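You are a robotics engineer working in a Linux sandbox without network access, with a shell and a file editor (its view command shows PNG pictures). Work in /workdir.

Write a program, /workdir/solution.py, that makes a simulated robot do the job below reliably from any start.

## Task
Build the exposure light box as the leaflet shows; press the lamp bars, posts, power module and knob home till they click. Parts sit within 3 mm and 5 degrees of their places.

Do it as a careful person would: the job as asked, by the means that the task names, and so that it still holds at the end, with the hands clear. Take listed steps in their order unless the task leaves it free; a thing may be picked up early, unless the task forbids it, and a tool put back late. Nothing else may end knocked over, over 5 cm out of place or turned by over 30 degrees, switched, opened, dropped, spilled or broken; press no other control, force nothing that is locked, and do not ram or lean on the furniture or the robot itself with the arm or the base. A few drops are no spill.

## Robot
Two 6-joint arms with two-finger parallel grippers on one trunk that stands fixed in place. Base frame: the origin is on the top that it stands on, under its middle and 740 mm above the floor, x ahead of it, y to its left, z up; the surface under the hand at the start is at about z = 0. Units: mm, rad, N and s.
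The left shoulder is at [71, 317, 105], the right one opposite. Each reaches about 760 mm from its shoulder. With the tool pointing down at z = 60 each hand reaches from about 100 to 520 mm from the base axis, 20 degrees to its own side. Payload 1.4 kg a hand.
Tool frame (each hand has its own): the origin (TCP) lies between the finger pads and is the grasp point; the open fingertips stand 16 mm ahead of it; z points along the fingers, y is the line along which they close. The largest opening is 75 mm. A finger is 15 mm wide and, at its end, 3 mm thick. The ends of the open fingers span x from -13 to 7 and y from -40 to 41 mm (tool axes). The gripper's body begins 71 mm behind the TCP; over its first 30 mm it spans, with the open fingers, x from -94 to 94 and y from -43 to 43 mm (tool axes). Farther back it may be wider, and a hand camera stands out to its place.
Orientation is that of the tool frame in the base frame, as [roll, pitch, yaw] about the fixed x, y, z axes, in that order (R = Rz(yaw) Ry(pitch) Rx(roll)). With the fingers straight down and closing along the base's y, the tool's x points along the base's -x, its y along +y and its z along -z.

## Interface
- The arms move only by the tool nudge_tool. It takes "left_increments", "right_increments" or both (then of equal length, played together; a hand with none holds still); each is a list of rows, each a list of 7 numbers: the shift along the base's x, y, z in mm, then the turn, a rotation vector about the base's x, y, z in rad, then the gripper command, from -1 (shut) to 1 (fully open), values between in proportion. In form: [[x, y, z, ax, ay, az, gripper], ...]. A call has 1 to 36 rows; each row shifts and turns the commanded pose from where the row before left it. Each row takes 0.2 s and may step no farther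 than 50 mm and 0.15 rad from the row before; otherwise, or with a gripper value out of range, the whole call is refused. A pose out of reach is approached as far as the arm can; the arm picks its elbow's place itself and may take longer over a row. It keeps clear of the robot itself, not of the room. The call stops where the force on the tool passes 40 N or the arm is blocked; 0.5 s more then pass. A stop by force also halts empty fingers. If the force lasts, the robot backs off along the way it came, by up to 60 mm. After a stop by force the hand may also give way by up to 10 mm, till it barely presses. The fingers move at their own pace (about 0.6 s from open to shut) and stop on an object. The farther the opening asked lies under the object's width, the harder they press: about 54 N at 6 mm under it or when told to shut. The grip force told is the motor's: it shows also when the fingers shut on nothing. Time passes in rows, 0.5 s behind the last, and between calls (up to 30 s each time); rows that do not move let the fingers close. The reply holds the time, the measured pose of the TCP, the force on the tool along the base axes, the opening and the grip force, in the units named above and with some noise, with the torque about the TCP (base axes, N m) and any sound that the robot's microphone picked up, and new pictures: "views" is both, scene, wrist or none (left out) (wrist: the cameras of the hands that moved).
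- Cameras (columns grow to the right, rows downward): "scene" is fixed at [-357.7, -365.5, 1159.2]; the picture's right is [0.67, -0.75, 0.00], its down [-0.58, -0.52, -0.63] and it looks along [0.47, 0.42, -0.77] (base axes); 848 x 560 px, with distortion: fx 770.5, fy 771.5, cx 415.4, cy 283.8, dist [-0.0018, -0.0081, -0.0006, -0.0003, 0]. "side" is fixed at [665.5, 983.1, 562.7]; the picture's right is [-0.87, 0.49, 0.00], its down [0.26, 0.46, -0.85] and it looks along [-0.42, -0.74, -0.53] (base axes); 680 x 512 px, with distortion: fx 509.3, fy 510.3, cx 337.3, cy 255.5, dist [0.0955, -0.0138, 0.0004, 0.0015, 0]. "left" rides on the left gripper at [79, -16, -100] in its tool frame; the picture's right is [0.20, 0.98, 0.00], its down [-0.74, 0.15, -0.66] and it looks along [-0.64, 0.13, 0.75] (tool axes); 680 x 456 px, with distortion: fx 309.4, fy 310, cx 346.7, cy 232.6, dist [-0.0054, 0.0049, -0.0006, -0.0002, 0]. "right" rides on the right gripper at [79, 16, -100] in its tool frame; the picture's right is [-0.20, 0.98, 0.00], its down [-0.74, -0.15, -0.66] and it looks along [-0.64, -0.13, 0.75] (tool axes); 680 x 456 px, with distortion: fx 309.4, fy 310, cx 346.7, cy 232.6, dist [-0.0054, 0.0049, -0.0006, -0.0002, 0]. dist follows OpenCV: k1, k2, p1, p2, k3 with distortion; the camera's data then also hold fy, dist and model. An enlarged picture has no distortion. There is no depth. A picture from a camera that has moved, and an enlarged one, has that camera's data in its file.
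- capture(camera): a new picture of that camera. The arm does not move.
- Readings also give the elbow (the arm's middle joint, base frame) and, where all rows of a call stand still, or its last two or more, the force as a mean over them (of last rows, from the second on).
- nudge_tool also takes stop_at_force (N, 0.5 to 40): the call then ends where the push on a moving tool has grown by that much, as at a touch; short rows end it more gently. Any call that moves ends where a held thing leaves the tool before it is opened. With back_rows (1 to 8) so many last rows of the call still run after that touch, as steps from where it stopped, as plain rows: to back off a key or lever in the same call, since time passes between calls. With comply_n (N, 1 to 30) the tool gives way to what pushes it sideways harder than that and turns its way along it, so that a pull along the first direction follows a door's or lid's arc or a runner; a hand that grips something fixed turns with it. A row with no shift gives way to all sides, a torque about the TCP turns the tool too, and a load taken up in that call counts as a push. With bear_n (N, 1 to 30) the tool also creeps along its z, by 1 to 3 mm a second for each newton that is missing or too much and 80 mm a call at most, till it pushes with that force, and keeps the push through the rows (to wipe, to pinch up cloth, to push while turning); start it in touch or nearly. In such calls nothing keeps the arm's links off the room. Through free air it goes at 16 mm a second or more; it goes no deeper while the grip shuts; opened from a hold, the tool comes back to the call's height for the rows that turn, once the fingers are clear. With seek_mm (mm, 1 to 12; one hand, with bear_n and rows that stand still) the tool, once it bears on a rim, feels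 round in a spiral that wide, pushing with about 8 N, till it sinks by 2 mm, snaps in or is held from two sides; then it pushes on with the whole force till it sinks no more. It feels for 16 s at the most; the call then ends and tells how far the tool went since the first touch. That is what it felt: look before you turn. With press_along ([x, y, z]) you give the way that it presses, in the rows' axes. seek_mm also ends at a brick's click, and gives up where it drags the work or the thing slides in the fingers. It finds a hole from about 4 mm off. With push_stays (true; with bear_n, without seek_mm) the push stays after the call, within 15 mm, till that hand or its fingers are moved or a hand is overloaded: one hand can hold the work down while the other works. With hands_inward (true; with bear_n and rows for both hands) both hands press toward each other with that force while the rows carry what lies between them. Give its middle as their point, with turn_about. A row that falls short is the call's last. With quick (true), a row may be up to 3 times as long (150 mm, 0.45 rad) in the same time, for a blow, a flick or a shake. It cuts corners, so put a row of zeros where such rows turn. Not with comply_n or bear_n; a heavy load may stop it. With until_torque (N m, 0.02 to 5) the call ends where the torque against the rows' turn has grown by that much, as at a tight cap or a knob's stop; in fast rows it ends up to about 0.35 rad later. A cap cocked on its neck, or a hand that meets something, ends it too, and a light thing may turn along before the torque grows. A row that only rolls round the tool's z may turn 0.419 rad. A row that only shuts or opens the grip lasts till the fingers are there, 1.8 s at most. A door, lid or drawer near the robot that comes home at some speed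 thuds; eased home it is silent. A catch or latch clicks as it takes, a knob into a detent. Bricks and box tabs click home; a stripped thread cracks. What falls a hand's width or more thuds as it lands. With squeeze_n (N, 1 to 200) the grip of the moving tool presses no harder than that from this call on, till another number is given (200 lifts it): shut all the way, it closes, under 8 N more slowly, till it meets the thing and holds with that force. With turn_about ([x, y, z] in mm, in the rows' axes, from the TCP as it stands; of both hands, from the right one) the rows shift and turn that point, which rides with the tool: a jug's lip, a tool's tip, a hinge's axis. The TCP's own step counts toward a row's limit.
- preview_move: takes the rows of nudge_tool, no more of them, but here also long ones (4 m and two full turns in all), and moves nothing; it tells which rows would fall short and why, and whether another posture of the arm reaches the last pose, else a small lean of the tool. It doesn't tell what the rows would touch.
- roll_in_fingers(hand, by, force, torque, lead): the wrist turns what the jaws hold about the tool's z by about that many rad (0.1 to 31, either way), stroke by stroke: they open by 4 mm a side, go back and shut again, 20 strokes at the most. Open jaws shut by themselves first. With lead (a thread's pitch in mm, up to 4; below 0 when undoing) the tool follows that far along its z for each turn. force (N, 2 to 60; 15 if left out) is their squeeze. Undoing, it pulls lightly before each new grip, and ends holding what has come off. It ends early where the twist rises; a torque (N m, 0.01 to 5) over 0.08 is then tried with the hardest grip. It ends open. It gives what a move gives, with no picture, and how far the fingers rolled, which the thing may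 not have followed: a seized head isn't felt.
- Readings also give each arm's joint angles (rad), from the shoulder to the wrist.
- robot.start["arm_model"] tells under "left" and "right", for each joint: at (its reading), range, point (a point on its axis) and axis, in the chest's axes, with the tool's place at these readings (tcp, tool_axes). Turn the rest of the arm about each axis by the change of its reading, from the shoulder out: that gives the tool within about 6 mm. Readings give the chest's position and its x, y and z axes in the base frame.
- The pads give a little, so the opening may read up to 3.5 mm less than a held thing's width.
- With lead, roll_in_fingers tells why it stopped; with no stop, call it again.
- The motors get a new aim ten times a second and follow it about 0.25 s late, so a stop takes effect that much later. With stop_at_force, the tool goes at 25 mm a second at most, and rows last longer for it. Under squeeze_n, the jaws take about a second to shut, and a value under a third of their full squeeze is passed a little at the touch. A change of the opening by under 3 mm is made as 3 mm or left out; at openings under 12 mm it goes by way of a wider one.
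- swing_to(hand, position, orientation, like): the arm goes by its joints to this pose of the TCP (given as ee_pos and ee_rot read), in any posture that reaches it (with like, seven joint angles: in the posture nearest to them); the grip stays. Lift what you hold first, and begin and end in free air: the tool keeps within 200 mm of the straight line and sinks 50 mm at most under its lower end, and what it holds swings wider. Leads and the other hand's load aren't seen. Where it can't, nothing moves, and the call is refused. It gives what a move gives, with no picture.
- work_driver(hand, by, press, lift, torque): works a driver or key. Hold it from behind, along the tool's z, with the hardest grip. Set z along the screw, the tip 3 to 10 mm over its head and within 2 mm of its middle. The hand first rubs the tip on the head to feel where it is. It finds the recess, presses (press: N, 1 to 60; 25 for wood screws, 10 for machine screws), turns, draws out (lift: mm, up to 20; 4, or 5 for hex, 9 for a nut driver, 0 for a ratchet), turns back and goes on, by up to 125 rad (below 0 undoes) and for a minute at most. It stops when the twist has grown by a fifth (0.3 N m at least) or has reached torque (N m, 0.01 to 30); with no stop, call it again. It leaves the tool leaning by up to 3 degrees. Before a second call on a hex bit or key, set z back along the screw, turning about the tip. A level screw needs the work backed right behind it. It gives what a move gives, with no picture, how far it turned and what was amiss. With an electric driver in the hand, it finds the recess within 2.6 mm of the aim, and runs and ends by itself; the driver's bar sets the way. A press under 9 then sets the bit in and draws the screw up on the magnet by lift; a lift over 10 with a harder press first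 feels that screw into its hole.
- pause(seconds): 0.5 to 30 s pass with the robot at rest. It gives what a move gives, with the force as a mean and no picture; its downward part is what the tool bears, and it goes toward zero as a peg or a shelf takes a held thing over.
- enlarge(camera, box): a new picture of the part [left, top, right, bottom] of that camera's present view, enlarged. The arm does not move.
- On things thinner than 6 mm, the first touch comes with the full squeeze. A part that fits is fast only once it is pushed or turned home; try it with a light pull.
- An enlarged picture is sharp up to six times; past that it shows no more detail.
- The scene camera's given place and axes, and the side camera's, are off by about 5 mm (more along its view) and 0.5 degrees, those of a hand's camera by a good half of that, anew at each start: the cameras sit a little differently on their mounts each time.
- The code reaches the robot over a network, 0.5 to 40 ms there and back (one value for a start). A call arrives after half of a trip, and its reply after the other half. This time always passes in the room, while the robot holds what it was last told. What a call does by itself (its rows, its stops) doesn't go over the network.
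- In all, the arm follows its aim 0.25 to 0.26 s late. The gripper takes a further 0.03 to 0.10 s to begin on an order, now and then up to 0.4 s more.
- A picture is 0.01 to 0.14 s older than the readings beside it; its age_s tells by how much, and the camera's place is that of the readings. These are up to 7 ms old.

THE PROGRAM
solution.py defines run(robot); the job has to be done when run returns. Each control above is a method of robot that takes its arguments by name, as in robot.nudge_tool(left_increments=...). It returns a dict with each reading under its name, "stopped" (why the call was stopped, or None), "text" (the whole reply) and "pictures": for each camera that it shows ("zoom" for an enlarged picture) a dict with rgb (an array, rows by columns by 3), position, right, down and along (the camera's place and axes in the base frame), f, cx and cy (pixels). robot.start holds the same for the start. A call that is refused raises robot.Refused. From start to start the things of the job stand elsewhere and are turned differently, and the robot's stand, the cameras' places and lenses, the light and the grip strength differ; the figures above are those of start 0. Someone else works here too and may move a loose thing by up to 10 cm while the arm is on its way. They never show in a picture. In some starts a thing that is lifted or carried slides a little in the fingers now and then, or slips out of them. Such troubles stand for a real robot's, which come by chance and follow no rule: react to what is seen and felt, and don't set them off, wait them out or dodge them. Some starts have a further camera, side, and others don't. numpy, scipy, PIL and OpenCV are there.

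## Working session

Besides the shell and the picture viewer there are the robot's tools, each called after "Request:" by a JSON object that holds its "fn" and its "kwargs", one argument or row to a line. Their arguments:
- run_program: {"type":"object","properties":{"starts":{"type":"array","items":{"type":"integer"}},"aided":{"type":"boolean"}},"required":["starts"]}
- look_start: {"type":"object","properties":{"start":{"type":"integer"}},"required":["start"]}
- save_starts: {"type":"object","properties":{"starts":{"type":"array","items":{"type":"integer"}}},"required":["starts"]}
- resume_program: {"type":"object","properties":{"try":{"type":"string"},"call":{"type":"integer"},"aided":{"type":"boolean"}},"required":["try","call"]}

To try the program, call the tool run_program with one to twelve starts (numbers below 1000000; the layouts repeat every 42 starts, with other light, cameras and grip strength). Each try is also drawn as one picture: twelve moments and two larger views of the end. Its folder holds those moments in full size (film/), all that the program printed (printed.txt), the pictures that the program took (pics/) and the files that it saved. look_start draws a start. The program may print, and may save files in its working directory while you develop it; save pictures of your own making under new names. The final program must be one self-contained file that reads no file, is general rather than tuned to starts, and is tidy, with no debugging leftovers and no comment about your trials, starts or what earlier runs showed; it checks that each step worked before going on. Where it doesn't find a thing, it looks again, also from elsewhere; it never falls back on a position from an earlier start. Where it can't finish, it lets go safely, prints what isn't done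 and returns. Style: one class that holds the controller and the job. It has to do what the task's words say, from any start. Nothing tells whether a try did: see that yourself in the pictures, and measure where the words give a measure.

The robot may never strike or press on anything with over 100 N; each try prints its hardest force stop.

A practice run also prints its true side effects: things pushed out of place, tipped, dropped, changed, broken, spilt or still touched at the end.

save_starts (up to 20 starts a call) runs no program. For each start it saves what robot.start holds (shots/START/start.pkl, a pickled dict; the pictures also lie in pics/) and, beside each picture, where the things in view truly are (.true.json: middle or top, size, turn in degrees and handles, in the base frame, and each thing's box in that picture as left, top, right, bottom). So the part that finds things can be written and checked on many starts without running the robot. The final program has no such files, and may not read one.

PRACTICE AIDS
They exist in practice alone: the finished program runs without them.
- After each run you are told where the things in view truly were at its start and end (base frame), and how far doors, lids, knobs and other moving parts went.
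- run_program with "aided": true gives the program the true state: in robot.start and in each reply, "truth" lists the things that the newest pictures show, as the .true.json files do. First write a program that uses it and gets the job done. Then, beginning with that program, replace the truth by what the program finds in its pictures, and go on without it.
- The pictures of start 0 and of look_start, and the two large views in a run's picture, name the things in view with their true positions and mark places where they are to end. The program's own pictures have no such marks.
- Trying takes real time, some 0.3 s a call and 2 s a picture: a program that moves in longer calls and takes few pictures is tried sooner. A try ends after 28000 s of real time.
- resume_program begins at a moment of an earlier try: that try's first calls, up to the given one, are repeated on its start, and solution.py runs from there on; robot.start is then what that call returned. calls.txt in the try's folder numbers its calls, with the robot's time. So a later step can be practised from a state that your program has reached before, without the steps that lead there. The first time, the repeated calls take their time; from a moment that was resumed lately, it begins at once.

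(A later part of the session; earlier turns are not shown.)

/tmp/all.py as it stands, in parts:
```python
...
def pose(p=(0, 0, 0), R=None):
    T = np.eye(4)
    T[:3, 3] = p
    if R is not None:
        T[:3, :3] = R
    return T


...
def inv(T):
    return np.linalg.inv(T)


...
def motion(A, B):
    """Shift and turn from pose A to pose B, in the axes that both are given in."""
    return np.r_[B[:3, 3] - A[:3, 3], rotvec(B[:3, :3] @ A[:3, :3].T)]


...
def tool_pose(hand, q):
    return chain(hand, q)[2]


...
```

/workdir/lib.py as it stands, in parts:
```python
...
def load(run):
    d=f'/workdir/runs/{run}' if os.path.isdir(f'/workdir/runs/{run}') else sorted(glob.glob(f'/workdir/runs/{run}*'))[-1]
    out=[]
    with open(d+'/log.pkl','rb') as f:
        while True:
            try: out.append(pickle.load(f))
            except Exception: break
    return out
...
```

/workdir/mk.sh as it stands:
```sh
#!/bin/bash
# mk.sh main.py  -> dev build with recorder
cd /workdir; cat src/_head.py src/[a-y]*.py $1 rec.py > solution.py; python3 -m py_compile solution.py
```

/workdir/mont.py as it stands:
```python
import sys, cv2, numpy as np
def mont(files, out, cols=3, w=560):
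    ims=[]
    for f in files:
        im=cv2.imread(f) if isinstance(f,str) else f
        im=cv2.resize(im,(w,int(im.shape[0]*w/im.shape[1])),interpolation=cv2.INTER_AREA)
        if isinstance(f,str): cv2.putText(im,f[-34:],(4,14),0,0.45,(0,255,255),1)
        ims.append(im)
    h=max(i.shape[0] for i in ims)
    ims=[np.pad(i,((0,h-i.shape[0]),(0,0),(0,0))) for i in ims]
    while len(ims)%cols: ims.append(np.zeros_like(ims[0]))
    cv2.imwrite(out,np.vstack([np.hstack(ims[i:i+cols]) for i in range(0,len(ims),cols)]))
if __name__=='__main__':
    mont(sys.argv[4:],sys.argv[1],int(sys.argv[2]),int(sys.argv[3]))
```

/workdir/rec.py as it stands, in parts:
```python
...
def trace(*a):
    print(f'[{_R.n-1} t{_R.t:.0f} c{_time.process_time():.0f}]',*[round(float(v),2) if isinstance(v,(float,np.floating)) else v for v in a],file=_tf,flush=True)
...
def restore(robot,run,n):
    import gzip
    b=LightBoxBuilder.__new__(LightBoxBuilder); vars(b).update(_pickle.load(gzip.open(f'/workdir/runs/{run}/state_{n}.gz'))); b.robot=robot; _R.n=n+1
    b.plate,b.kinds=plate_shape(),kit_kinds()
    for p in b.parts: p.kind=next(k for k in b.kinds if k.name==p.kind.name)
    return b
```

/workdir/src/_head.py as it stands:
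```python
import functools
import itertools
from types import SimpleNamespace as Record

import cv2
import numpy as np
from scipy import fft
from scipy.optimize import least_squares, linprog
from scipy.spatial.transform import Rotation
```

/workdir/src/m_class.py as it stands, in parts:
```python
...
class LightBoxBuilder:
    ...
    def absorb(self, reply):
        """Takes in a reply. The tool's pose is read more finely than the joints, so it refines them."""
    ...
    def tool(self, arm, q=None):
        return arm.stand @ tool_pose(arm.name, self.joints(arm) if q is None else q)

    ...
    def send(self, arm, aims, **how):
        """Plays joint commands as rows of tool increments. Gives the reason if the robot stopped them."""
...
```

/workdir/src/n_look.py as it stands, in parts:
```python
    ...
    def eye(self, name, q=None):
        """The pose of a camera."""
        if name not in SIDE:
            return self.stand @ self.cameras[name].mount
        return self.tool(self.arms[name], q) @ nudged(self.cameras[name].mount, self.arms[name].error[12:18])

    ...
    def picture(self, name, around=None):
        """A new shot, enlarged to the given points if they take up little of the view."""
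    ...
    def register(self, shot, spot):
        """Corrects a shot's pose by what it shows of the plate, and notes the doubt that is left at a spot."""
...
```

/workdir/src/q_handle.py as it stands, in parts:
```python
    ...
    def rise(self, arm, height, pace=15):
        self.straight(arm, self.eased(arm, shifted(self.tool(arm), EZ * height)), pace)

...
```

Request:
{"fn": "resume_program", "kwargs": {
  "try": "012_start3",
  "call": 119
}}

```text
start 3: the program ran to its end; ended at 281 s after 181 calls; force stops 0; side effects: uv lamp0 is still touched; picture: runs/013_start3/film.png
truly, at the start (base frame, mm): short wall middle [184.0, 587.0, 41.0], turned -85.0 degrees; short wall middle [218.0, 590.0, 41.0], turned -85.0 degrees; long wall middle [252.0, 592.0, 41.0], turned -85.0 degrees; long wall middle [286.0, 595.0, 41.0], turned -85.0 degrees; glass top middle [403.0, 605.0, 17.0], turned -85.0 degrees; pressure lid middle [466.0, 63.0, 28.0], turned -85.0 degrees; lamp bar middle [186.0, 16.0, 14.0], turned -142.0 degrees; lamp bar middle [287.0, -52.0, 17.0], turned -169.0 degrees; lamp bar middle [319.0, 56.0, 17.0], turned -85.0 degrees; lamp bar middle [275.0, -197.0, 8.0], turned -33.0 degrees; corner post middle [276.0, -93.0, 52.0], turned -85.0 degrees; corner post middle [330.0, -88.0, 52.0], turned -85.0 degrees; corner post middle [385.0, -84.0, 52.0], turned -85.0 degrees; corner post middle [440.0, -79.0, 52.0], turned -85.0 degrees; power module middle [87.0, 453.0, 12.0], turned 19.0 degrees; timer knob middle [110.0, 111.0, 10.0], turned -24.0 degrees
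truly, at the end (base frame, mm): short wall middle [184.0, 587.0, 41.0], turned -85.0 degrees; short wall middle [218.0, 590.0, 41.0], turned -85.0 degrees; long wall middle [252.0, 592.0, 41.0], turned -85.0 degrees; long wall middle [286.0, 595.0, 41.0], turned -85.0 degrees; glass top middle [403.0, 605.0, 17.0], turned -85.0 degrees; pressure lid middle [466.0, 63.0, 28.0], turned -85.0 degrees; lamp bar middle [438.0, 319.0, 69.0], turned -86.0 degrees; lamp bar middle [287.0, -52.0, 17.0], turned -169.0 degrees; lamp bar middle [319.0, 56.0, 17.0], turned -85.0 degrees; lamp bar middle [275.0, -197.0, 8.0], turned -33.0 degrees; corner post middle [276.0, -93.0, 52.0], turned -85.0 degrees; corner post middle [330.0, -88.0, 52.0], turned -85.0 degrees; corner post middle [385.0, -84.0, 52.0], turned -85.0 degrees; corner post middle [440.0, -79.0, 52.0], turned -85.0 degrees; power module middle [87.0, 453.0, 12.0], turned 19.0 degrees; timer knob middle [110.0, 111.0, 10.0], turned -24.0 degrees
```

```bash
cd /workdir && cat > t30.py <<'E'
from lib import *
a0,out=pickle.load(open('runs/013_start3/steps.pkl','rb'))
np.set_printoptions(precision=1)
for u,r1,r2,m,e in out: print(f'{u:5.1f}',' '.join(f'{v:6.1f}' for v in (r2-a0)*1e3),'|',f'{np.abs(r2-r1).max()*1e3:4.1f}','|',' '.join(f'{v:5.1f}' for v in m*[1,1,1,1e3,1e3,1e3]))
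E
python3 t30.py
```

```text
  0.0   -2.2    2.9   12.6   -7.0   -0.1   -5.0 |  0.0 |   0.6   0.3   0.1   7.3  -1.4  -0.7
  1.5   -1.6    2.8   12.8   -7.0   -0.2   -6.2 |  0.3 |   0.6   0.2   0.1   9.2  -1.2  -2.2
  3.0   -1.3    2.8   12.6   -1.3    2.4    3.1 |  0.4 |   0.6   0.2   0.2   3.1  -0.6  -1.6
  4.5    0.9    2.8    7.7    6.2    5.2    6.1 |  0.0 |   0.3   0.2   0.1   4.8  -0.8  -0.9
  6.0    2.5    2.6    8.3    6.0    5.1    6.9 |  1.2 |   0.3   0.2   0.2   4.5  -0.6  -1.6
  7.5    5.2    3.0    4.8    7.2    7.4    9.5 |  0.2 |   0.5   0.1   0.1   2.8  -0.6  -1.8
  9.0    5.1    7.5   -1.3   13.2   13.9    9.2 |  0.2 |   0.4   0.2   0.2   4.7  -0.8  -2.0
 10.5    7.9    7.9   -1.8   13.3   14.1   11.9 |  1.3 |   0.8   0.0   0.2   6.9  -1.1  -1.6
 12.0    7.7    7.6   -0.9   15.4   21.4   20.4 |  0.0 |   0.7   0.2   0.3   8.5  -0.7  -1.7
 10.5    7.0    7.6   -2.6   17.5   21.0   19.8 |  0.3 |   0.5   0.2   0.3   6.1  -1.4  -1.6
  9.0    8.1    6.9    2.7   10.7   18.1   16.9 |  2.0 |   0.1   0.2   0.4   5.7  -1.3  -0.5
  7.5    6.3    7.0   -2.9   15.8   18.1   15.2 |  2.1 |  -0.6   0.4   0.1  10.4  -1.7   0.6
  6.0    5.2    6.2   -2.0   11.6   13.6   14.3 |  0.4 |  -1.2   0.4   0.1  12.7  -0.5   1.0
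  4.5    4.2    6.9   -2.5    8.2    9.7    6.4 |  0.7 |  -1.2   0.2   0.0  14.1  -0.5   2.5
  3.0    3.5    6.3    1.3    4.3    6.6    4.0 |  1.9 |  -1.4   0.5   0.1  14.0  -0.7   1.1
  1.5    2.2    6.4    1.1    4.3    6.7    4.4 |  0.5 |  -1.3   0.4   0.1  14.7  -1.1   2.2
  0.0    0.8    2.3    6.6   -5.1   -1.4    3.1 |  0.4 |  -0.9   0.3   0.2  15.1  -0.2   2.1
 -1.5   -2.2    2.3    6.9   -5.5   -1.6    0.2 |  1.8 |  -1.4   0.4   0.3  14.5  -0.2   1.9
 -3.0   -2.1    2.4    6.8   -5.1   -4.8   -6.6 |  0.0 |  -1.3   0.5   0.3  16.7  -0.4   2.2
 -4.5   -6.0    2.2    6.4   -4.6   -4.7  -10.7 |  0.0 |  -1.5   0.5   0.1  16.2  -0.2   3.0
 -6.0   -4.6   -1.4   11.5  -13.5  -11.8  -11.1 |  0.0 |  -0.9   0.3   0.2  17.4  -0.1   1.4
 -7.5   -5.6   -0.8   10.6  -11.5  -12.0  -10.2 |  0.0 |  -1.1   0.5   0.2  18.6  -0.4   3.1
 -9.0   -7.4   -4.1   11.6  -18.0  -19.0  -21.1 |  0.0 |  -1.0   0.3   0.3  16.7   0.3   1.0
-10.5   -9.5   -4.5   11.8  -18.2  -19.0  -23.3 |  0.2 |  -1.3   0.4   0.1  18.0   0.2   2.7
-12.0  -10.7   -9.3   17.9  -27.1  -26.8  -23.8 |  1.4 |  -1.1   0.5   0.1  18.4   0.6   3.2
-10.5  -11.1  -10.3   20.0  -27.9  -21.8  -26.0 |  0.2 |  -0.5   0.4   0.1  18.5  -0.2   1.5
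 -9.0   -9.2   -9.9   19.4  -27.8  -21.8  -24.1 |  1.3 |   0.2   0.3   0.1  17.3  -0.3   0.1
 -7.5   -8.3   -9.7   20.6  -21.6  -18.9  -18.0 |  2.0 |   0.4   0.2   0.2  19.4  -0.4  -0.6
 -6.0   -8.3   -9.4   20.3  -21.1  -15.9  -18.0 |  0.0 |   0.2   0.2   0.2  19.2   0.2  -0.9
 -4.5   -7.2   -9.5   20.4  -21.0  -15.9  -16.9 |  0.0 |   0.4   0.3   0.2  22.6   0.3  -0.6
 -3.0   -7.0   -8.4   15.0  -11.2   -7.5   -9.6 |  0.3 |   0.0   0.3   0.0  18.4  -0.3   0.1
 -1.5   -3.6   -9.1   16.9  -12.0   -7.5   -4.4 |  0.5 |   0.4   0.5   0.2  18.6  -0.6  -0.6
  0.0   -3.7   -6.1   11.5   -2.2   -1.3   -4.3 |  3.2 |   0.3   0.3   0.3  17.1  -0.2  -1.0
  1.5   -1.1   -7.3   11.5   -2.8   -1.1   -1.7 |  0.2 |   0.4   0.2   0.1  20.2  -0.1  -1.4
  3.0   -0.4   -2.0    6.4    2.3    6.3    1.9 |  2.6 |   0.1   0.6   0.3  22.8  -0.7  -1.1
  4.5    0.1   -2.4    7.3    1.8    6.3    2.3 |  0.2 |   0.2   0.6   0.3  22.3  -0.7  -1.6
```

```bash
cd /workdir && cat > t30.py <<'E'
from lib import *
a0,out=pickle.load(open('runs/013_start3/steps.pkl','rb')); print(a0)
S=np.array([1,1,-1,2,2,2])*1e-3; T0=tool_pose('left',a0); k=[1,1,1,1e3,1e3,1e3]
f=lambda v:' '.join(f'{x:5.1f}' for x in v)
for u,r1,r2,m,e in out: print(f'{u:5.1f}',f(motion(tool_pose('left',a0+S*u),tool_pose('left',r2))*k),'|',f(e*k))
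print(motion(T0,tool_pose('left',a0+S*1.5))*k)
L=load('013'); print(L[5][3]['text'])
E
python3 t30.py
```

```text
[-0.06  0.46 -0.16  1.29 -0.02  1.44]
  0.0  -1.8  -0.8  -4.1   0.6   8.6   2.7 |   0.9   0.2  -0.0   0.2  -1.6  -2.0
  1.5  -1.7  -1.7  -4.1  -2.6   5.9   6.2 |   0.9   0.3  -0.1  -0.1  -1.6  -3.5
  3.0  -2.4  -2.1  -3.9  -3.0   8.4  -1.3 |   0.9   0.3  -0.0   0.2  -1.1  -3.0
  4.5  -2.5  -1.9  -2.5  -3.3   7.9  -0.7 |   0.7   0.2  -0.1   0.4  -1.1  -2.2
  6.0  -2.4  -2.4  -2.5  -6.4   5.3   1.8 |   0.6   0.3   0.0   0.1  -1.0  -2.9
  7.5  -1.4  -2.1  -1.7  -7.4   0.4   3.5 |   0.8   0.1  -0.1   0.2  -1.3  -2.9
  9.0  -1.1  -2.2  -1.5  -3.7   1.7   5.0 |   0.8   0.2   0.0   0.6  -0.9  -3.0
 10.5  -0.7  -2.2  -1.5  -6.7  -1.3   6.7 |   1.2  -0.0   0.0   0.6  -1.0  -2.5
 12.0  -0.8  -2.1  -1.3  -2.6  -1.7  -0.6 |   1.1   0.1   0.2   0.6  -0.9  -2.5
 10.5  -1.1  -1.3  -0.9   0.2   1.5  -2.3 |   0.9   0.1   0.0   0.4  -1.3  -2.5
  9.0  -1.2  -0.3  -2.1   0.3   2.3   0.1 |   0.4   0.1   0.2   0.1  -1.6  -1.4
  7.5  -1.3   0.1  -0.8   3.4   4.6  -1.5 |  -0.2   0.2  -0.1   0.3  -1.4  -0.3
  6.0  -0.8   0.0  -1.0   1.7   3.6  -3.1 |  -0.7   0.2  -0.0  -0.1  -0.4  -0.0
  4.5  -0.5   0.0  -1.3   1.0   3.5   2.3 |  -0.7  -0.2   0.0  -0.4  -0.2   1.5
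  3.0  -0.8   0.3  -2.2   1.0   5.8   2.6 |  -0.9   0.2   0.0  -0.0  -0.4  -0.1
  1.5  -1.0   0.9  -2.2   4.2   8.5  -0.9 |  -0.8   0.0   0.0  -0.3  -0.5   1.1
  0.0  -0.4   0.1  -2.5  -1.2   3.8  -2.2 |  -0.4  -0.0   0.1  -0.2  -0.6   0.6
 -1.5  -0.7   0.0  -2.7   1.8   6.7  -3.9 |  -0.9   0.1   0.2  -0.2  -0.4   0.4
 -3.0  -1.3   0.6  -2.8   1.9  10.1   1.5 |  -0.8   0.2   0.2  -0.3  -0.4   0.6
 -4.5  -1.7   0.2  -2.6   5.2  12.6   0.1 |  -0.9   0.0   0.0  -0.4  -0.3   1.5
 -6.0  -1.1   0.7  -3.0   0.7   8.5   0.6 |  -0.4   0.1   0.1  -0.4  -0.2  -0.3
 -7.5  -1.5   1.4  -3.0   3.9  12.9  -2.9 |  -0.5   0.0   0.2   0.1  -0.1   1.3
 -9.0  -0.9   0.5  -2.4  -0.4   7.7   4.6 |  -0.5   0.1   0.2  -0.3  -0.2  -1.0
-10.5  -1.2   0.8  -2.4   2.8  10.1   3.2 |  -0.7   0.0   0.1  -0.5  -0.1   0.7
-12.0  -0.9   0.1  -2.5  -2.4   5.7   1.1 |  -0.4   0.0   0.1  -0.4   0.6   0.9
-10.5  -1.0  -0.3  -2.5  -0.5   3.1   4.4 |  -0.0   0.1   0.0  -0.2  -0.5  -0.7
 -9.0  -0.6  -0.7  -2.4  -3.8   0.3   5.9 |   0.6   0.1   0.0  -0.5  -0.6  -2.0
 -7.5  -1.9  -0.8  -2.6  -3.6   4.7   2.3 |   0.8   0.1   0.1  -0.2  -0.8  -2.7
 -6.0  -1.7  -1.4  -2.5  -3.7   2.3   3.8 |   0.7   0.1   0.1   0.1  -0.3  -2.8
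 -4.5  -1.5  -2.2  -2.4  -6.9  -0.4   5.2 |   0.8   0.1   0.1   0.1  -0.5  -2.7
 -3.0  -1.8  -1.7  -1.1  -1.4   1.6  -0.3 |   0.4   0.1  -0.1  -0.0  -0.6  -1.4
 -1.5  -1.7  -1.5  -1.3  -4.5  -0.9  -0.7 |   0.8   0.3   0.0   0.2  -0.8  -2.1
  0.0  -2.4  -1.5  -0.6  -1.0   3.3   0.6 |   0.7   0.2   0.1   0.4  -0.5  -2.6
  1.5  -2.0  -1.6  -0.2  -4.0  -1.2   2.2 |   0.8   0.1  -0.0   0.3  -0.7  -2.8
  3.0  -1.5  -1.2  -0.5   0.4   0.8   0.7 |   0.4   0.3   0.2   0.4  -0.7  -2.5
  4.5  -1.4  -2.1  -0.6  -2.6  -2.0   2.3 |   0.6   0.4   0.2   0.4  -0.7  -2.8
[-0.23  1.1  -0.03  3.12  2.75 -1.56]
1.29 times; it has an f, cx and cy of its own
```

```bash
cd /workdir && cat > e7.py <<'E'


def run(robot):
    b=restore(robot,'012_start3',119); arm=b.arms['left']; b.rise(arm,30); a0=arm.aim.copy(); k=np.array([1,1,1,1e3,1e3,1e3])
    f=lambda v:' '.join(f'{x:5.1f}' for x in v)
    for ax in (0,1,2,5):
        T0=arm.read_pose; o=[]
        for s in [1]*16+[-1]*16:
            d=np.zeros(7); d[6]=-1; d[ax]=s*(0.25 if ax<3 else 0.001)
            b.absorb(robot.nudge_tool(left_increments=[d.tolist(),[0]*6+[-1]])); o.append(motion(T0,arm.read_pose)[ax]*k[ax])
        trace(ax,f(o))
    way=np.array([1,1,1,-1,1,1])*np.array([10,10,10,15,12,12])*1e-3
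    for n in (1,3,6):
        E=[]
        for i in range(8):
            a=a0+b.random.normal(size=6)*0.002
            b.send(arm,[a-way]*2+[a-way*(1-(j+1)/n) for j in range(n)]+[a]*2)
            s=b.register(b.picture('left'),arm.part.pose[:3,3])
            E.append(np.r_[motion(tool_pose('left',a),arm.read_pose)*k,motion(b.tool(arm),s.pose@inv(b.eye('left'))@b.tool(arm))[:3]])
        trace(n,'mean',f(np.mean(E,0)),'sd',f(np.std(E,0)))
    trace(robot.nudge_tool(left_increments=[[0]*6+[-1]]*2)['text'])
E
./mk.sh e7.py
```

```text
(no output)
```

Request:
{"fn": "resume_program", "kwargs": {
  "try": "012_start3",
  "call": 119
}}

```text
start 3: the program ran to its end; ended at 376 s after 178 calls; force stops 0; side effects: uv lamp0 is still touched; picture: runs/014_start3/film.png
truly, at the start (base frame, mm): short wall middle [184.0, 587.0, 41.0], turned -85.0 degrees; short wall middle [218.0, 590.0, 41.0], turned -85.0 degrees; long wall middle [252.0, 592.0, 41.0], turned -85.0 degrees; long wall middle [286.0, 595.0, 41.0], turned -85.0 degrees; glass top middle [403.0, 605.0, 17.0], turned -85.0 degrees; pressure lid middle [466.0, 63.0, 28.0], turned -85.0 degrees; lamp bar middle [186.0, 16.0, 14.0], turned -142.0 degrees; lamp bar middle [287.0, -52.0, 17.0], turned -169.0 degrees; lamp bar middle [319.0, 56.0, 17.0], turned -85.0 degrees; lamp bar middle [275.0, -197.0, 8.0], turned -33.0 degrees; corner post middle [276.0, -93.0, 52.0], turned -85.0 degrees; corner post middle [330.0, -88.0, 52.0], turned -85.0 degrees; corner post middle [385.0, -84.0, 52.0], turned -85.0 degrees; corner post middle [440.0, -79.0, 52.0], turned -85.0 degrees; power module middle [87.0, 453.0, 12.0], turned 19.0 degrees; timer knob middle [110.0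, 111.0, 10.0], turned -24.0 degrees
truly, at the end (base frame, mm): short wall middle [184.0, 587.0, 41.0], turned -85.0 degrees; short wall middle [218.0, 590.0, 41.0], turned -85.0 degrees; long wall middle [252.0, 592.0, 41.0], turned -85.0 degrees; long wall middle [286.0, 595.0, 41.0], turned -85.0 degrees; glass top middle [403.0, 605.0, 17.0], turned -85.0 degrees; pressure lid middle [466.0, 63.0, 28.0], turned -85.0 degrees; lamp bar middle [439.0, 318.0, 80.0], turned -85.0 degrees; lamp bar middle [287.0, -52.0, 17.0], turned -169.0 degrees; lamp bar middle [319.0, 56.0, 17.0], turned -85.0 degrees; lamp bar middle [275.0, -197.0, 8.0], turned -33.0 degrees; corner post middle [276.0, -93.0, 52.0], turned -85.0 degrees; corner post middle [330.0, -88.0, 52.0], turned -85.0 degrees; corner post middle [385.0, -84.0, 52.0], turned -85.0 degrees; corner post middle [440.0, -79.0, 52.0], turned -85.0 degrees; power module middle [87.0, 453.0, 12.0], turned 19.0 degrees; timer knob middle [110.0, 111.0, 10.0], turned -24.0 degrees
```

```bash
cd /workdir && cat runs/014_start3/trace.txt
```

```text
[152 t237 c1] 0   0.8   1.7   1.7   1.7   1.7   1.7   1.7   1.7   2.6   2.7   2.7   3.2   3.2   3.2   3.2   4.2   4.1   3.9   3.9   3.9   3.8   3.8   3.3   3.3   3.3   2.2   2.2   2.2   2.2   2.1   2.1   2.0
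[184 t267 c2] 1   0.0   0.0   0.0   0.4   0.1   0.1   0.1   1.1   1.2   1.2   1.2   1.6   1.6   1.9   1.9   2.5   2.4   2.4   2.4   2.4   2.3   2.1   2.0   1.7   1.7   1.7   1.5   1.5   0.9   0.9   0.9   0.9
[216 t296 c2] 2   0.2   0.2   0.2   0.2   0.2   0.2   0.2   1.2   1.2   1.2   1.4   1.4   1.4   2.1   2.8   3.6   3.6   3.6   3.6   3.6   3.5   3.5   2.7   2.7   2.7   1.6   1.6   1.6   1.4   1.4   1.4   1.4
[248 t326 c2] 5   0.0   0.0   0.0   0.0   0.0   8.0   6.9   8.9   8.9   8.9   9.0   9.0   9.0   9.0  16.0  15.9  16.0  17.9  16.0  16.0  16.0  13.0  13.0  12.9  12.9  12.9  12.9  12.0   6.9   6.9   6.9   6.9
[264 t338 c2] 1 mean  -1.4  -1.6   0.5  -4.6  -2.9   0.7   0.9  -0.0   0.1 sd   0.5   0.4   0.5   0.8   2.6   3.5   0.3   0.1   0.1
[280 t355 c3] 3 mean  -1.2  -1.8   0.3  -4.6  -2.1   2.6   0.9  -0.1   0.0 sd   0.4   0.4   0.5   1.6   1.8   3.2   0.1   0.1   0.1
[296 t375 c4] 6 mean  -1.0  -0.5   1.8  -3.1  -0.1   4.8   0.8  -0.0   0.1 sd   0.6   0.9   1.2   3.1   3.1   2.1   0.1   0.1   0.1
[297 t376 c4] t: 376.4
left_ee_pos: [439.2, 316.6, 97.2]
left_ee_rot: [-3.119, 0.014, 1.651]
left_ft_force: [-0.8, 0.4, -1.1]
left_mean force: [-0.57, -0.13, -0.62]
left_ft_torque: [0.02, 0.06, 0.0]
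left_opening: 15.0
left_finger_force: 60.2
left_joint angles: [0.063, 0.456, 0.0, 1.372, 1.333, 1.553, -1.428]
left_elbow: [196.0, 290.9, 342.1]
right_ee_pos: [164.8, -516.1, 306.6]
right_ee_rot: [-3.14, 0.71, 1.998]
right_ft_force: [0.3, -0.2, -1.1]
right_mean force: [0.44, -0.07, -0.18]
right_ft_torque: [0.0, 0.02, -0.03]
right_opening: 11.2
right_finger_force: 0.0
right_joint angles: [-1.107, -0.361, 0.0, 1.457, 1.337, 1.595, 0.028]
right_elbow: [27.1, -234.1, 351.9]
left joints allow a turn about the tool's z of: [0.524, -3.665]
chest position: [-0.1, 0.2, 104.9]
chest axes: [[1.0, 0.0, 0.0], [0.0, 1.0, 0.0], [0.0, 0.0, 1.0]]
```

```bash
cd /workdir && cat > e7.py <<'E'


def run(robot):
    b=restore(robot,'012_start3',119); arm=b.arms['left']; b.rise(arm,30); a0=arm.aim.copy(); k=np.array([1,1,1,1e3,1e3,1e3])
    f=lambda v:' '.join(f'{x:5.1f}' for x in v)
    base=np.array([1,1,1,-1,1,1])*np.array([10,10,10,15,15,15])*1e-3
    for g,prof in ((2,[1,1,0]),(2,[1,1,.5,0]),(2,[1,1,.75,.5,.25,0]),(3,[1,1,0]),(3,[1,1,.66,.33,0]),(3,[1,1,.5,.2,.05,0]),(2,[1,-.8,.6,-.45,.3,-.2,.1,0])):
        E=[];way=base*g
        for i in range(8):
            a=a0+b.random.normal(size=6)*0.002
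            b.send(arm,[a-way*p for p in prof]+[a]*2)
            E.append(np.r_[(arm.read-a)*1e3,motion(tool_pose('left',a),arm.read_pose)[:3]])
        trace(g,prof,'\n   mean',f(np.mean(E,0)),'sd',f(np.std(E,0)))
E
./mk.sh e7.py
```

```text
(no output)
```

Request:
{"fn": "resume_program", "kwargs": {
  "try": "012_start3",
  "call": 119
}}

```text
start 3: the program ran to its end; ended at 315 s after 57 calls; force stops 0; side effects: uv lamp0 is still touched; picture: runs/015_start3/film.png
truly, at the start (base frame, mm): short wall middle [184.0, 587.0, 41.0], turned -85.0 degrees; short wall middle [218.0, 590.0, 41.0], turned -85.0 degrees; long wall middle [252.0, 592.0, 41.0], turned -85.0 degrees; long wall middle [286.0, 595.0, 41.0], turned -85.0 degrees; glass top middle [403.0, 605.0, 17.0], turned -85.0 degrees; pressure lid middle [466.0, 63.0, 28.0], turned -85.0 degrees; lamp bar middle [186.0, 16.0, 14.0], turned -142.0 degrees; lamp bar middle [287.0, -52.0, 17.0], turned -169.0 degrees; lamp bar middle [319.0, 56.0, 17.0], turned -85.0 degrees; lamp bar middle [275.0, -197.0, 8.0], turned -33.0 degrees; corner post middle [276.0, -93.0, 52.0], turned -85.0 degrees; corner post middle [330.0, -88.0, 52.0], turned -85.0 degrees; corner post middle [385.0, -84.0, 52.0], turned -85.0 degrees; corner post middle [440.0, -79.0, 52.0], turned -85.0 degrees; power module middle [87.0, 453.0, 12.0], turned 19.0 degrees; timer knob middle [110.0, 111.0, 10.0], turned -24.0 degrees
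truly, at the end (base frame, mm): short wall middle [184.0, 587.0, 41.0], turned -85.0 degrees; short wall middle [218.0, 590.0, 41.0], turned -85.0 degrees; long wall middle [252.0, 592.0, 41.0], turned -85.0 degrees; long wall middle [286.0, 595.0, 41.0], turned -85.0 degrees; glass top middle [403.0, 605.0, 17.0], turned -85.0 degrees; pressure lid middle [466.0, 63.0, 28.0], turned -85.0 degrees; lamp bar middle [438.0, 313.0, 78.0], turned -86.0 degrees; lamp bar middle [287.0, -52.0, 17.0], turned -169.0 degrees; lamp bar middle [319.0, 56.0, 17.0], turned -85.0 degrees; lamp bar middle [275.0, -197.0, 8.0], turned -33.0 degrees; corner post middle [276.0, -93.0, 52.0], turned -85.0 degrees; corner post middle [330.0, -88.0, 52.0], turned -85.0 degrees; corner post middle [385.0, -84.0, 52.0], turned -85.0 degrees; corner post middle [440.0, -79.0, 52.0], turned -85.0 degrees; power module middle [87.0, 453.0, 12.0], turned 19.0 degrees; timer knob middle [110.0, 111.0, 10.0], turned -24.0 degrees
```

```bash
cd /workdir && cat runs/015_start3/trace.txt
```

```text
[128 t220 c1] 2 [1, 1, 0] 
   mean  -3.3  -7.5   3.8  -1.9  -4.0  -3.1  -0.5  -1.9   1.6 sd   1.7   1.8   2.2   1.7   1.4   2.9   0.3   0.6   0.8
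[136 t233 c1] 2 [1, 1, 0.5, 0] 
   mean  -2.4  -6.7   7.5  -4.6  -5.4  -4.0  -0.9  -1.8   0.3 sd   1.3   3.0   6.3   3.8   1.6   2.6   0.8   0.4   0.7
[144 t250 c1] 2 [1, 1, 0.75, 0.5, 0.25, 0] 
   mean  -4.4  -5.8   5.9  -3.6  -5.2  -5.8  -0.8  -2.5   0.4 sd   1.4   2.2   2.3   2.1   1.1   2.2   0.5   0.5   0.6
[152 t263 c2] 3 [1, 1, 0] 
   mean  -6.2  -7.5   7.7  -4.6  -6.0  -6.3  -1.0  -3.3   0.5 sd   2.3   5.2   6.4   3.8   2.1   2.4   0.8   0.7   1.1
[160 t278 c2] 3 [1, 1, 0.66, 0.33, 0] 
   mean  -5.1  -5.6   4.3  -3.1  -7.1  -6.7  -0.6  -3.1   0.7 sd   2.2   1.6   2.8   3.4   2.3   2.4   0.5   0.7   0.6
[168 t295 c2] 3 [1, 1, 0.5, 0.2, 0.05, 0] 
   mean  -7.1  -5.2   2.4  -2.0  -5.7  -9.4  -0.4  -3.7   1.0 sd   1.7   2.2   3.3   2.2   2.4   3.1   0.6   0.6   0.8
[176 t315 c2] 2 [1, -0.8, 0.6, -0.45, 0.3, -0.2, 0.1, 0] 
   mean  -6.9  -1.7   5.1  -2.7  -2.3  -7.2  -0.9  -3.0  -0.7 sd   0.8   1.6   4.7   3.3   1.9   2.5   0.5   0.2   1.0
```

```bash
cd /workdir && ls -la . src && wc -l src/*.py
```

```text
# Notes (keep up to date)
Leaflet order: 4 lamp bars; knob+power module; 4 posts; 2 long (black) walls; 2 short (orange) walls; glass top; lid.
shots/0..29 = saved starts (layouts 30..41 not yet seen).  mont.py: python3 mont.py out.png cols width files...
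.:
total 3808
drwxr-xr-x  8 agent agent    4096 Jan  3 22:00 .
drwxr-xr-x 22 root  root     4096 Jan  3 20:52 ..
-rw-r--r--  1 agent agent   45502 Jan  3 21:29 D.pkl
-rw-r--r--  1 agent agent    7935 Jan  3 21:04 S.pkl
drwxr-xr-x  2 agent agent    4096 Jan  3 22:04 __pycache__
-rw-r--r--  1 agent agent   92620 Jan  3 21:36 colours.pkl
-rw-r--r--  1 agent agent    2406 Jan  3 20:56 e1.py
-rw-r--r--  1 agent agent     817 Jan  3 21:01 e2.py
-rw-r--r--  1 agent agent    2296 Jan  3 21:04 e3.py
-rw-r--r--  1 agent agent     794 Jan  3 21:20 e4.py
-rw-r--r--  1 agent agent    1250 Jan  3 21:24 e5.py
-rw-r--r--  1 agent agent     621 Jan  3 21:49 e6.py
-rw-r--r--  1 agent agent     732 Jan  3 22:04 e7.py
-rw-r--r--  1 agent agent     621 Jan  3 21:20 ed.py
-rw-r--r--  1 agent agent    6455 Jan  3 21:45 lib.py
-rw-r--r--  1 agent agent 1166737 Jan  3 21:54 m1.png
-rw-r--r--  1 agent agent 2260079 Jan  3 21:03 m2.png
-rwxr-xr-x  1 agent agent     159 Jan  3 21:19 mk.sh
-rw-r--r--  1 agent agent     688 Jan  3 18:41 mont.py
-rw-r--r--  1 agent agent   14422 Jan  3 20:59 obs0.pkl
drwxr-xr-x  2 agent agent    4096 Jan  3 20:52 pics
-rw-r--r--  1 agent agent    3176 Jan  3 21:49 rec.py
drwxr-xr-x 27 agent agent    4096 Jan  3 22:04 runs
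drwxr-xr-x 32 agent agent    4096 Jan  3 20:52 shots
-rw-r--r--  1 agent agent   86162 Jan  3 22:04 solution.py
drwxr-xr-x  2 agent agent    4096 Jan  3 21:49 src
-rw-r--r--  1 agent agent       0 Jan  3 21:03 src_patch.py
drwxr-xr-x  3 agent agent    4096 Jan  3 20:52 start0
-rw-r--r--  1 agent agent    3107 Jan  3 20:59 t1.py
-rw-r--r--  1 agent agent     546 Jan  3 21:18 t10.py
-rw-r--r--  1 agent agent     274 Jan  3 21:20 t11.py
-rw-r--r--  1 agent agent     457 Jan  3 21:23 t12.py
-rw-r--r--  1 agent agent     648 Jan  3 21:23 t13.py
-rw-r--r--  1 agent agent    1218 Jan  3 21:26 t14.py
-rw-r--r--  1 agent agent    1057 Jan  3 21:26 t15.py
-rw-r--r--  1 agent agent    2333 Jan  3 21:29 t16.py
-rw-r--r--  1 agent agent    2046 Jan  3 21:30 t17.py
-rw-r--r--  1 agent agent     693 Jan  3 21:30 t18.py
-rw-r--r--  1 agent agent    2298 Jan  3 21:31 t19.py
-rw-r--r--  1 agent agent    2708 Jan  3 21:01 t2.py
-rw-r--r--  1 agent agent    1065 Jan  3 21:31 t20.py
-rw-r--r--  1 agent agent     415 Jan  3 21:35 t21.py
-rw-r--r--  1 agent agent    1040 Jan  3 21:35 t22.py
-rw-r--r--  1 agent agent    2223 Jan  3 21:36 t23.py
-rw-r--r--  1 agent agent    1375 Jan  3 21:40 t24.py
-rw-r--r--  1 agent agent     566 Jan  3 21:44 t25.py
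-rw-r--r--  1 agent agent     769 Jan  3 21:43 t26.py
-rw-r--r--  1 agent agent    1209 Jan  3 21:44 t27.py
-rw-r--r--  1 agent agent     998 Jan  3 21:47 t28.py
-rw-r--r--  1 agent agent     646 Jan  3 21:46 t29.py
-rw-r--r--  1 agent agent    3580 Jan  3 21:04 t3.py
-rw-r--r--  1 agent agent     410 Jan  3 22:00 t30.py
-rw-r--r--  1 agent agent    1501 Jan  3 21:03 t4.py
-rw-r--r--  1 agent agent    2583 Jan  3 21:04 t5.py
-rw-r--r--  1 agent agent     910 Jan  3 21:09 t6.py
-rw-r--r--  1 agent agent    1375 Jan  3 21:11 t7.py
-rw-r--r--  1 agent agent    1556 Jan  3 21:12 t8.py
-rw-r--r--  1 agent agent     616 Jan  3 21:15 t9.py

src:
total 112
drwxr-xr-x 2 agent agent  4096 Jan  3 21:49 .
drwxr-xr-x 8 agent agent  4096 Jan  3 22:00 ..
-rw-r--r-- 1 agent agent   227 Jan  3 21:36 _head.py
-rw-r--r-- 1 agent agent  7033 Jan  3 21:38 a_geom.py
-rw-r--r-- 1 agent agent  4649 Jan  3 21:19 b_shapes.py
-rw-r--r-- 1 agent agent 15151 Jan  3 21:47 c_kit.py
-rw-r--r-- 1 agent agent 11812 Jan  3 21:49 d_vision.py
-rw-r--r-- 1 agent agent  4788 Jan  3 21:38 e_search.py
-rw-r--r-- 1 agent agent 10170 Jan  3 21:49 m_class.py
-rw-r--r-- 1 agent agent 13508 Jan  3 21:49 n_look.py
-rw-r--r-- 1 agent agent  2923 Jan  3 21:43 o_find.py
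-rw-r--r-- 1 agent agent  7482 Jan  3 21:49 p_plan.py
-rw-r--r-- 1 agent agent  4511 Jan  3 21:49 q_handle.py
   10 src/_head.py
  193 src/a_geom.py
   99 src/b_shapes.py
  280 src/c_kit.py
  223 src/d_vision.py
   85 src/e_search.py
  184 src/m_class.py
  237 src/n_look.py
   50 src/o_find.py
  112 src/p_plan.py
   76 src/q_handle.py
 1549 total
```

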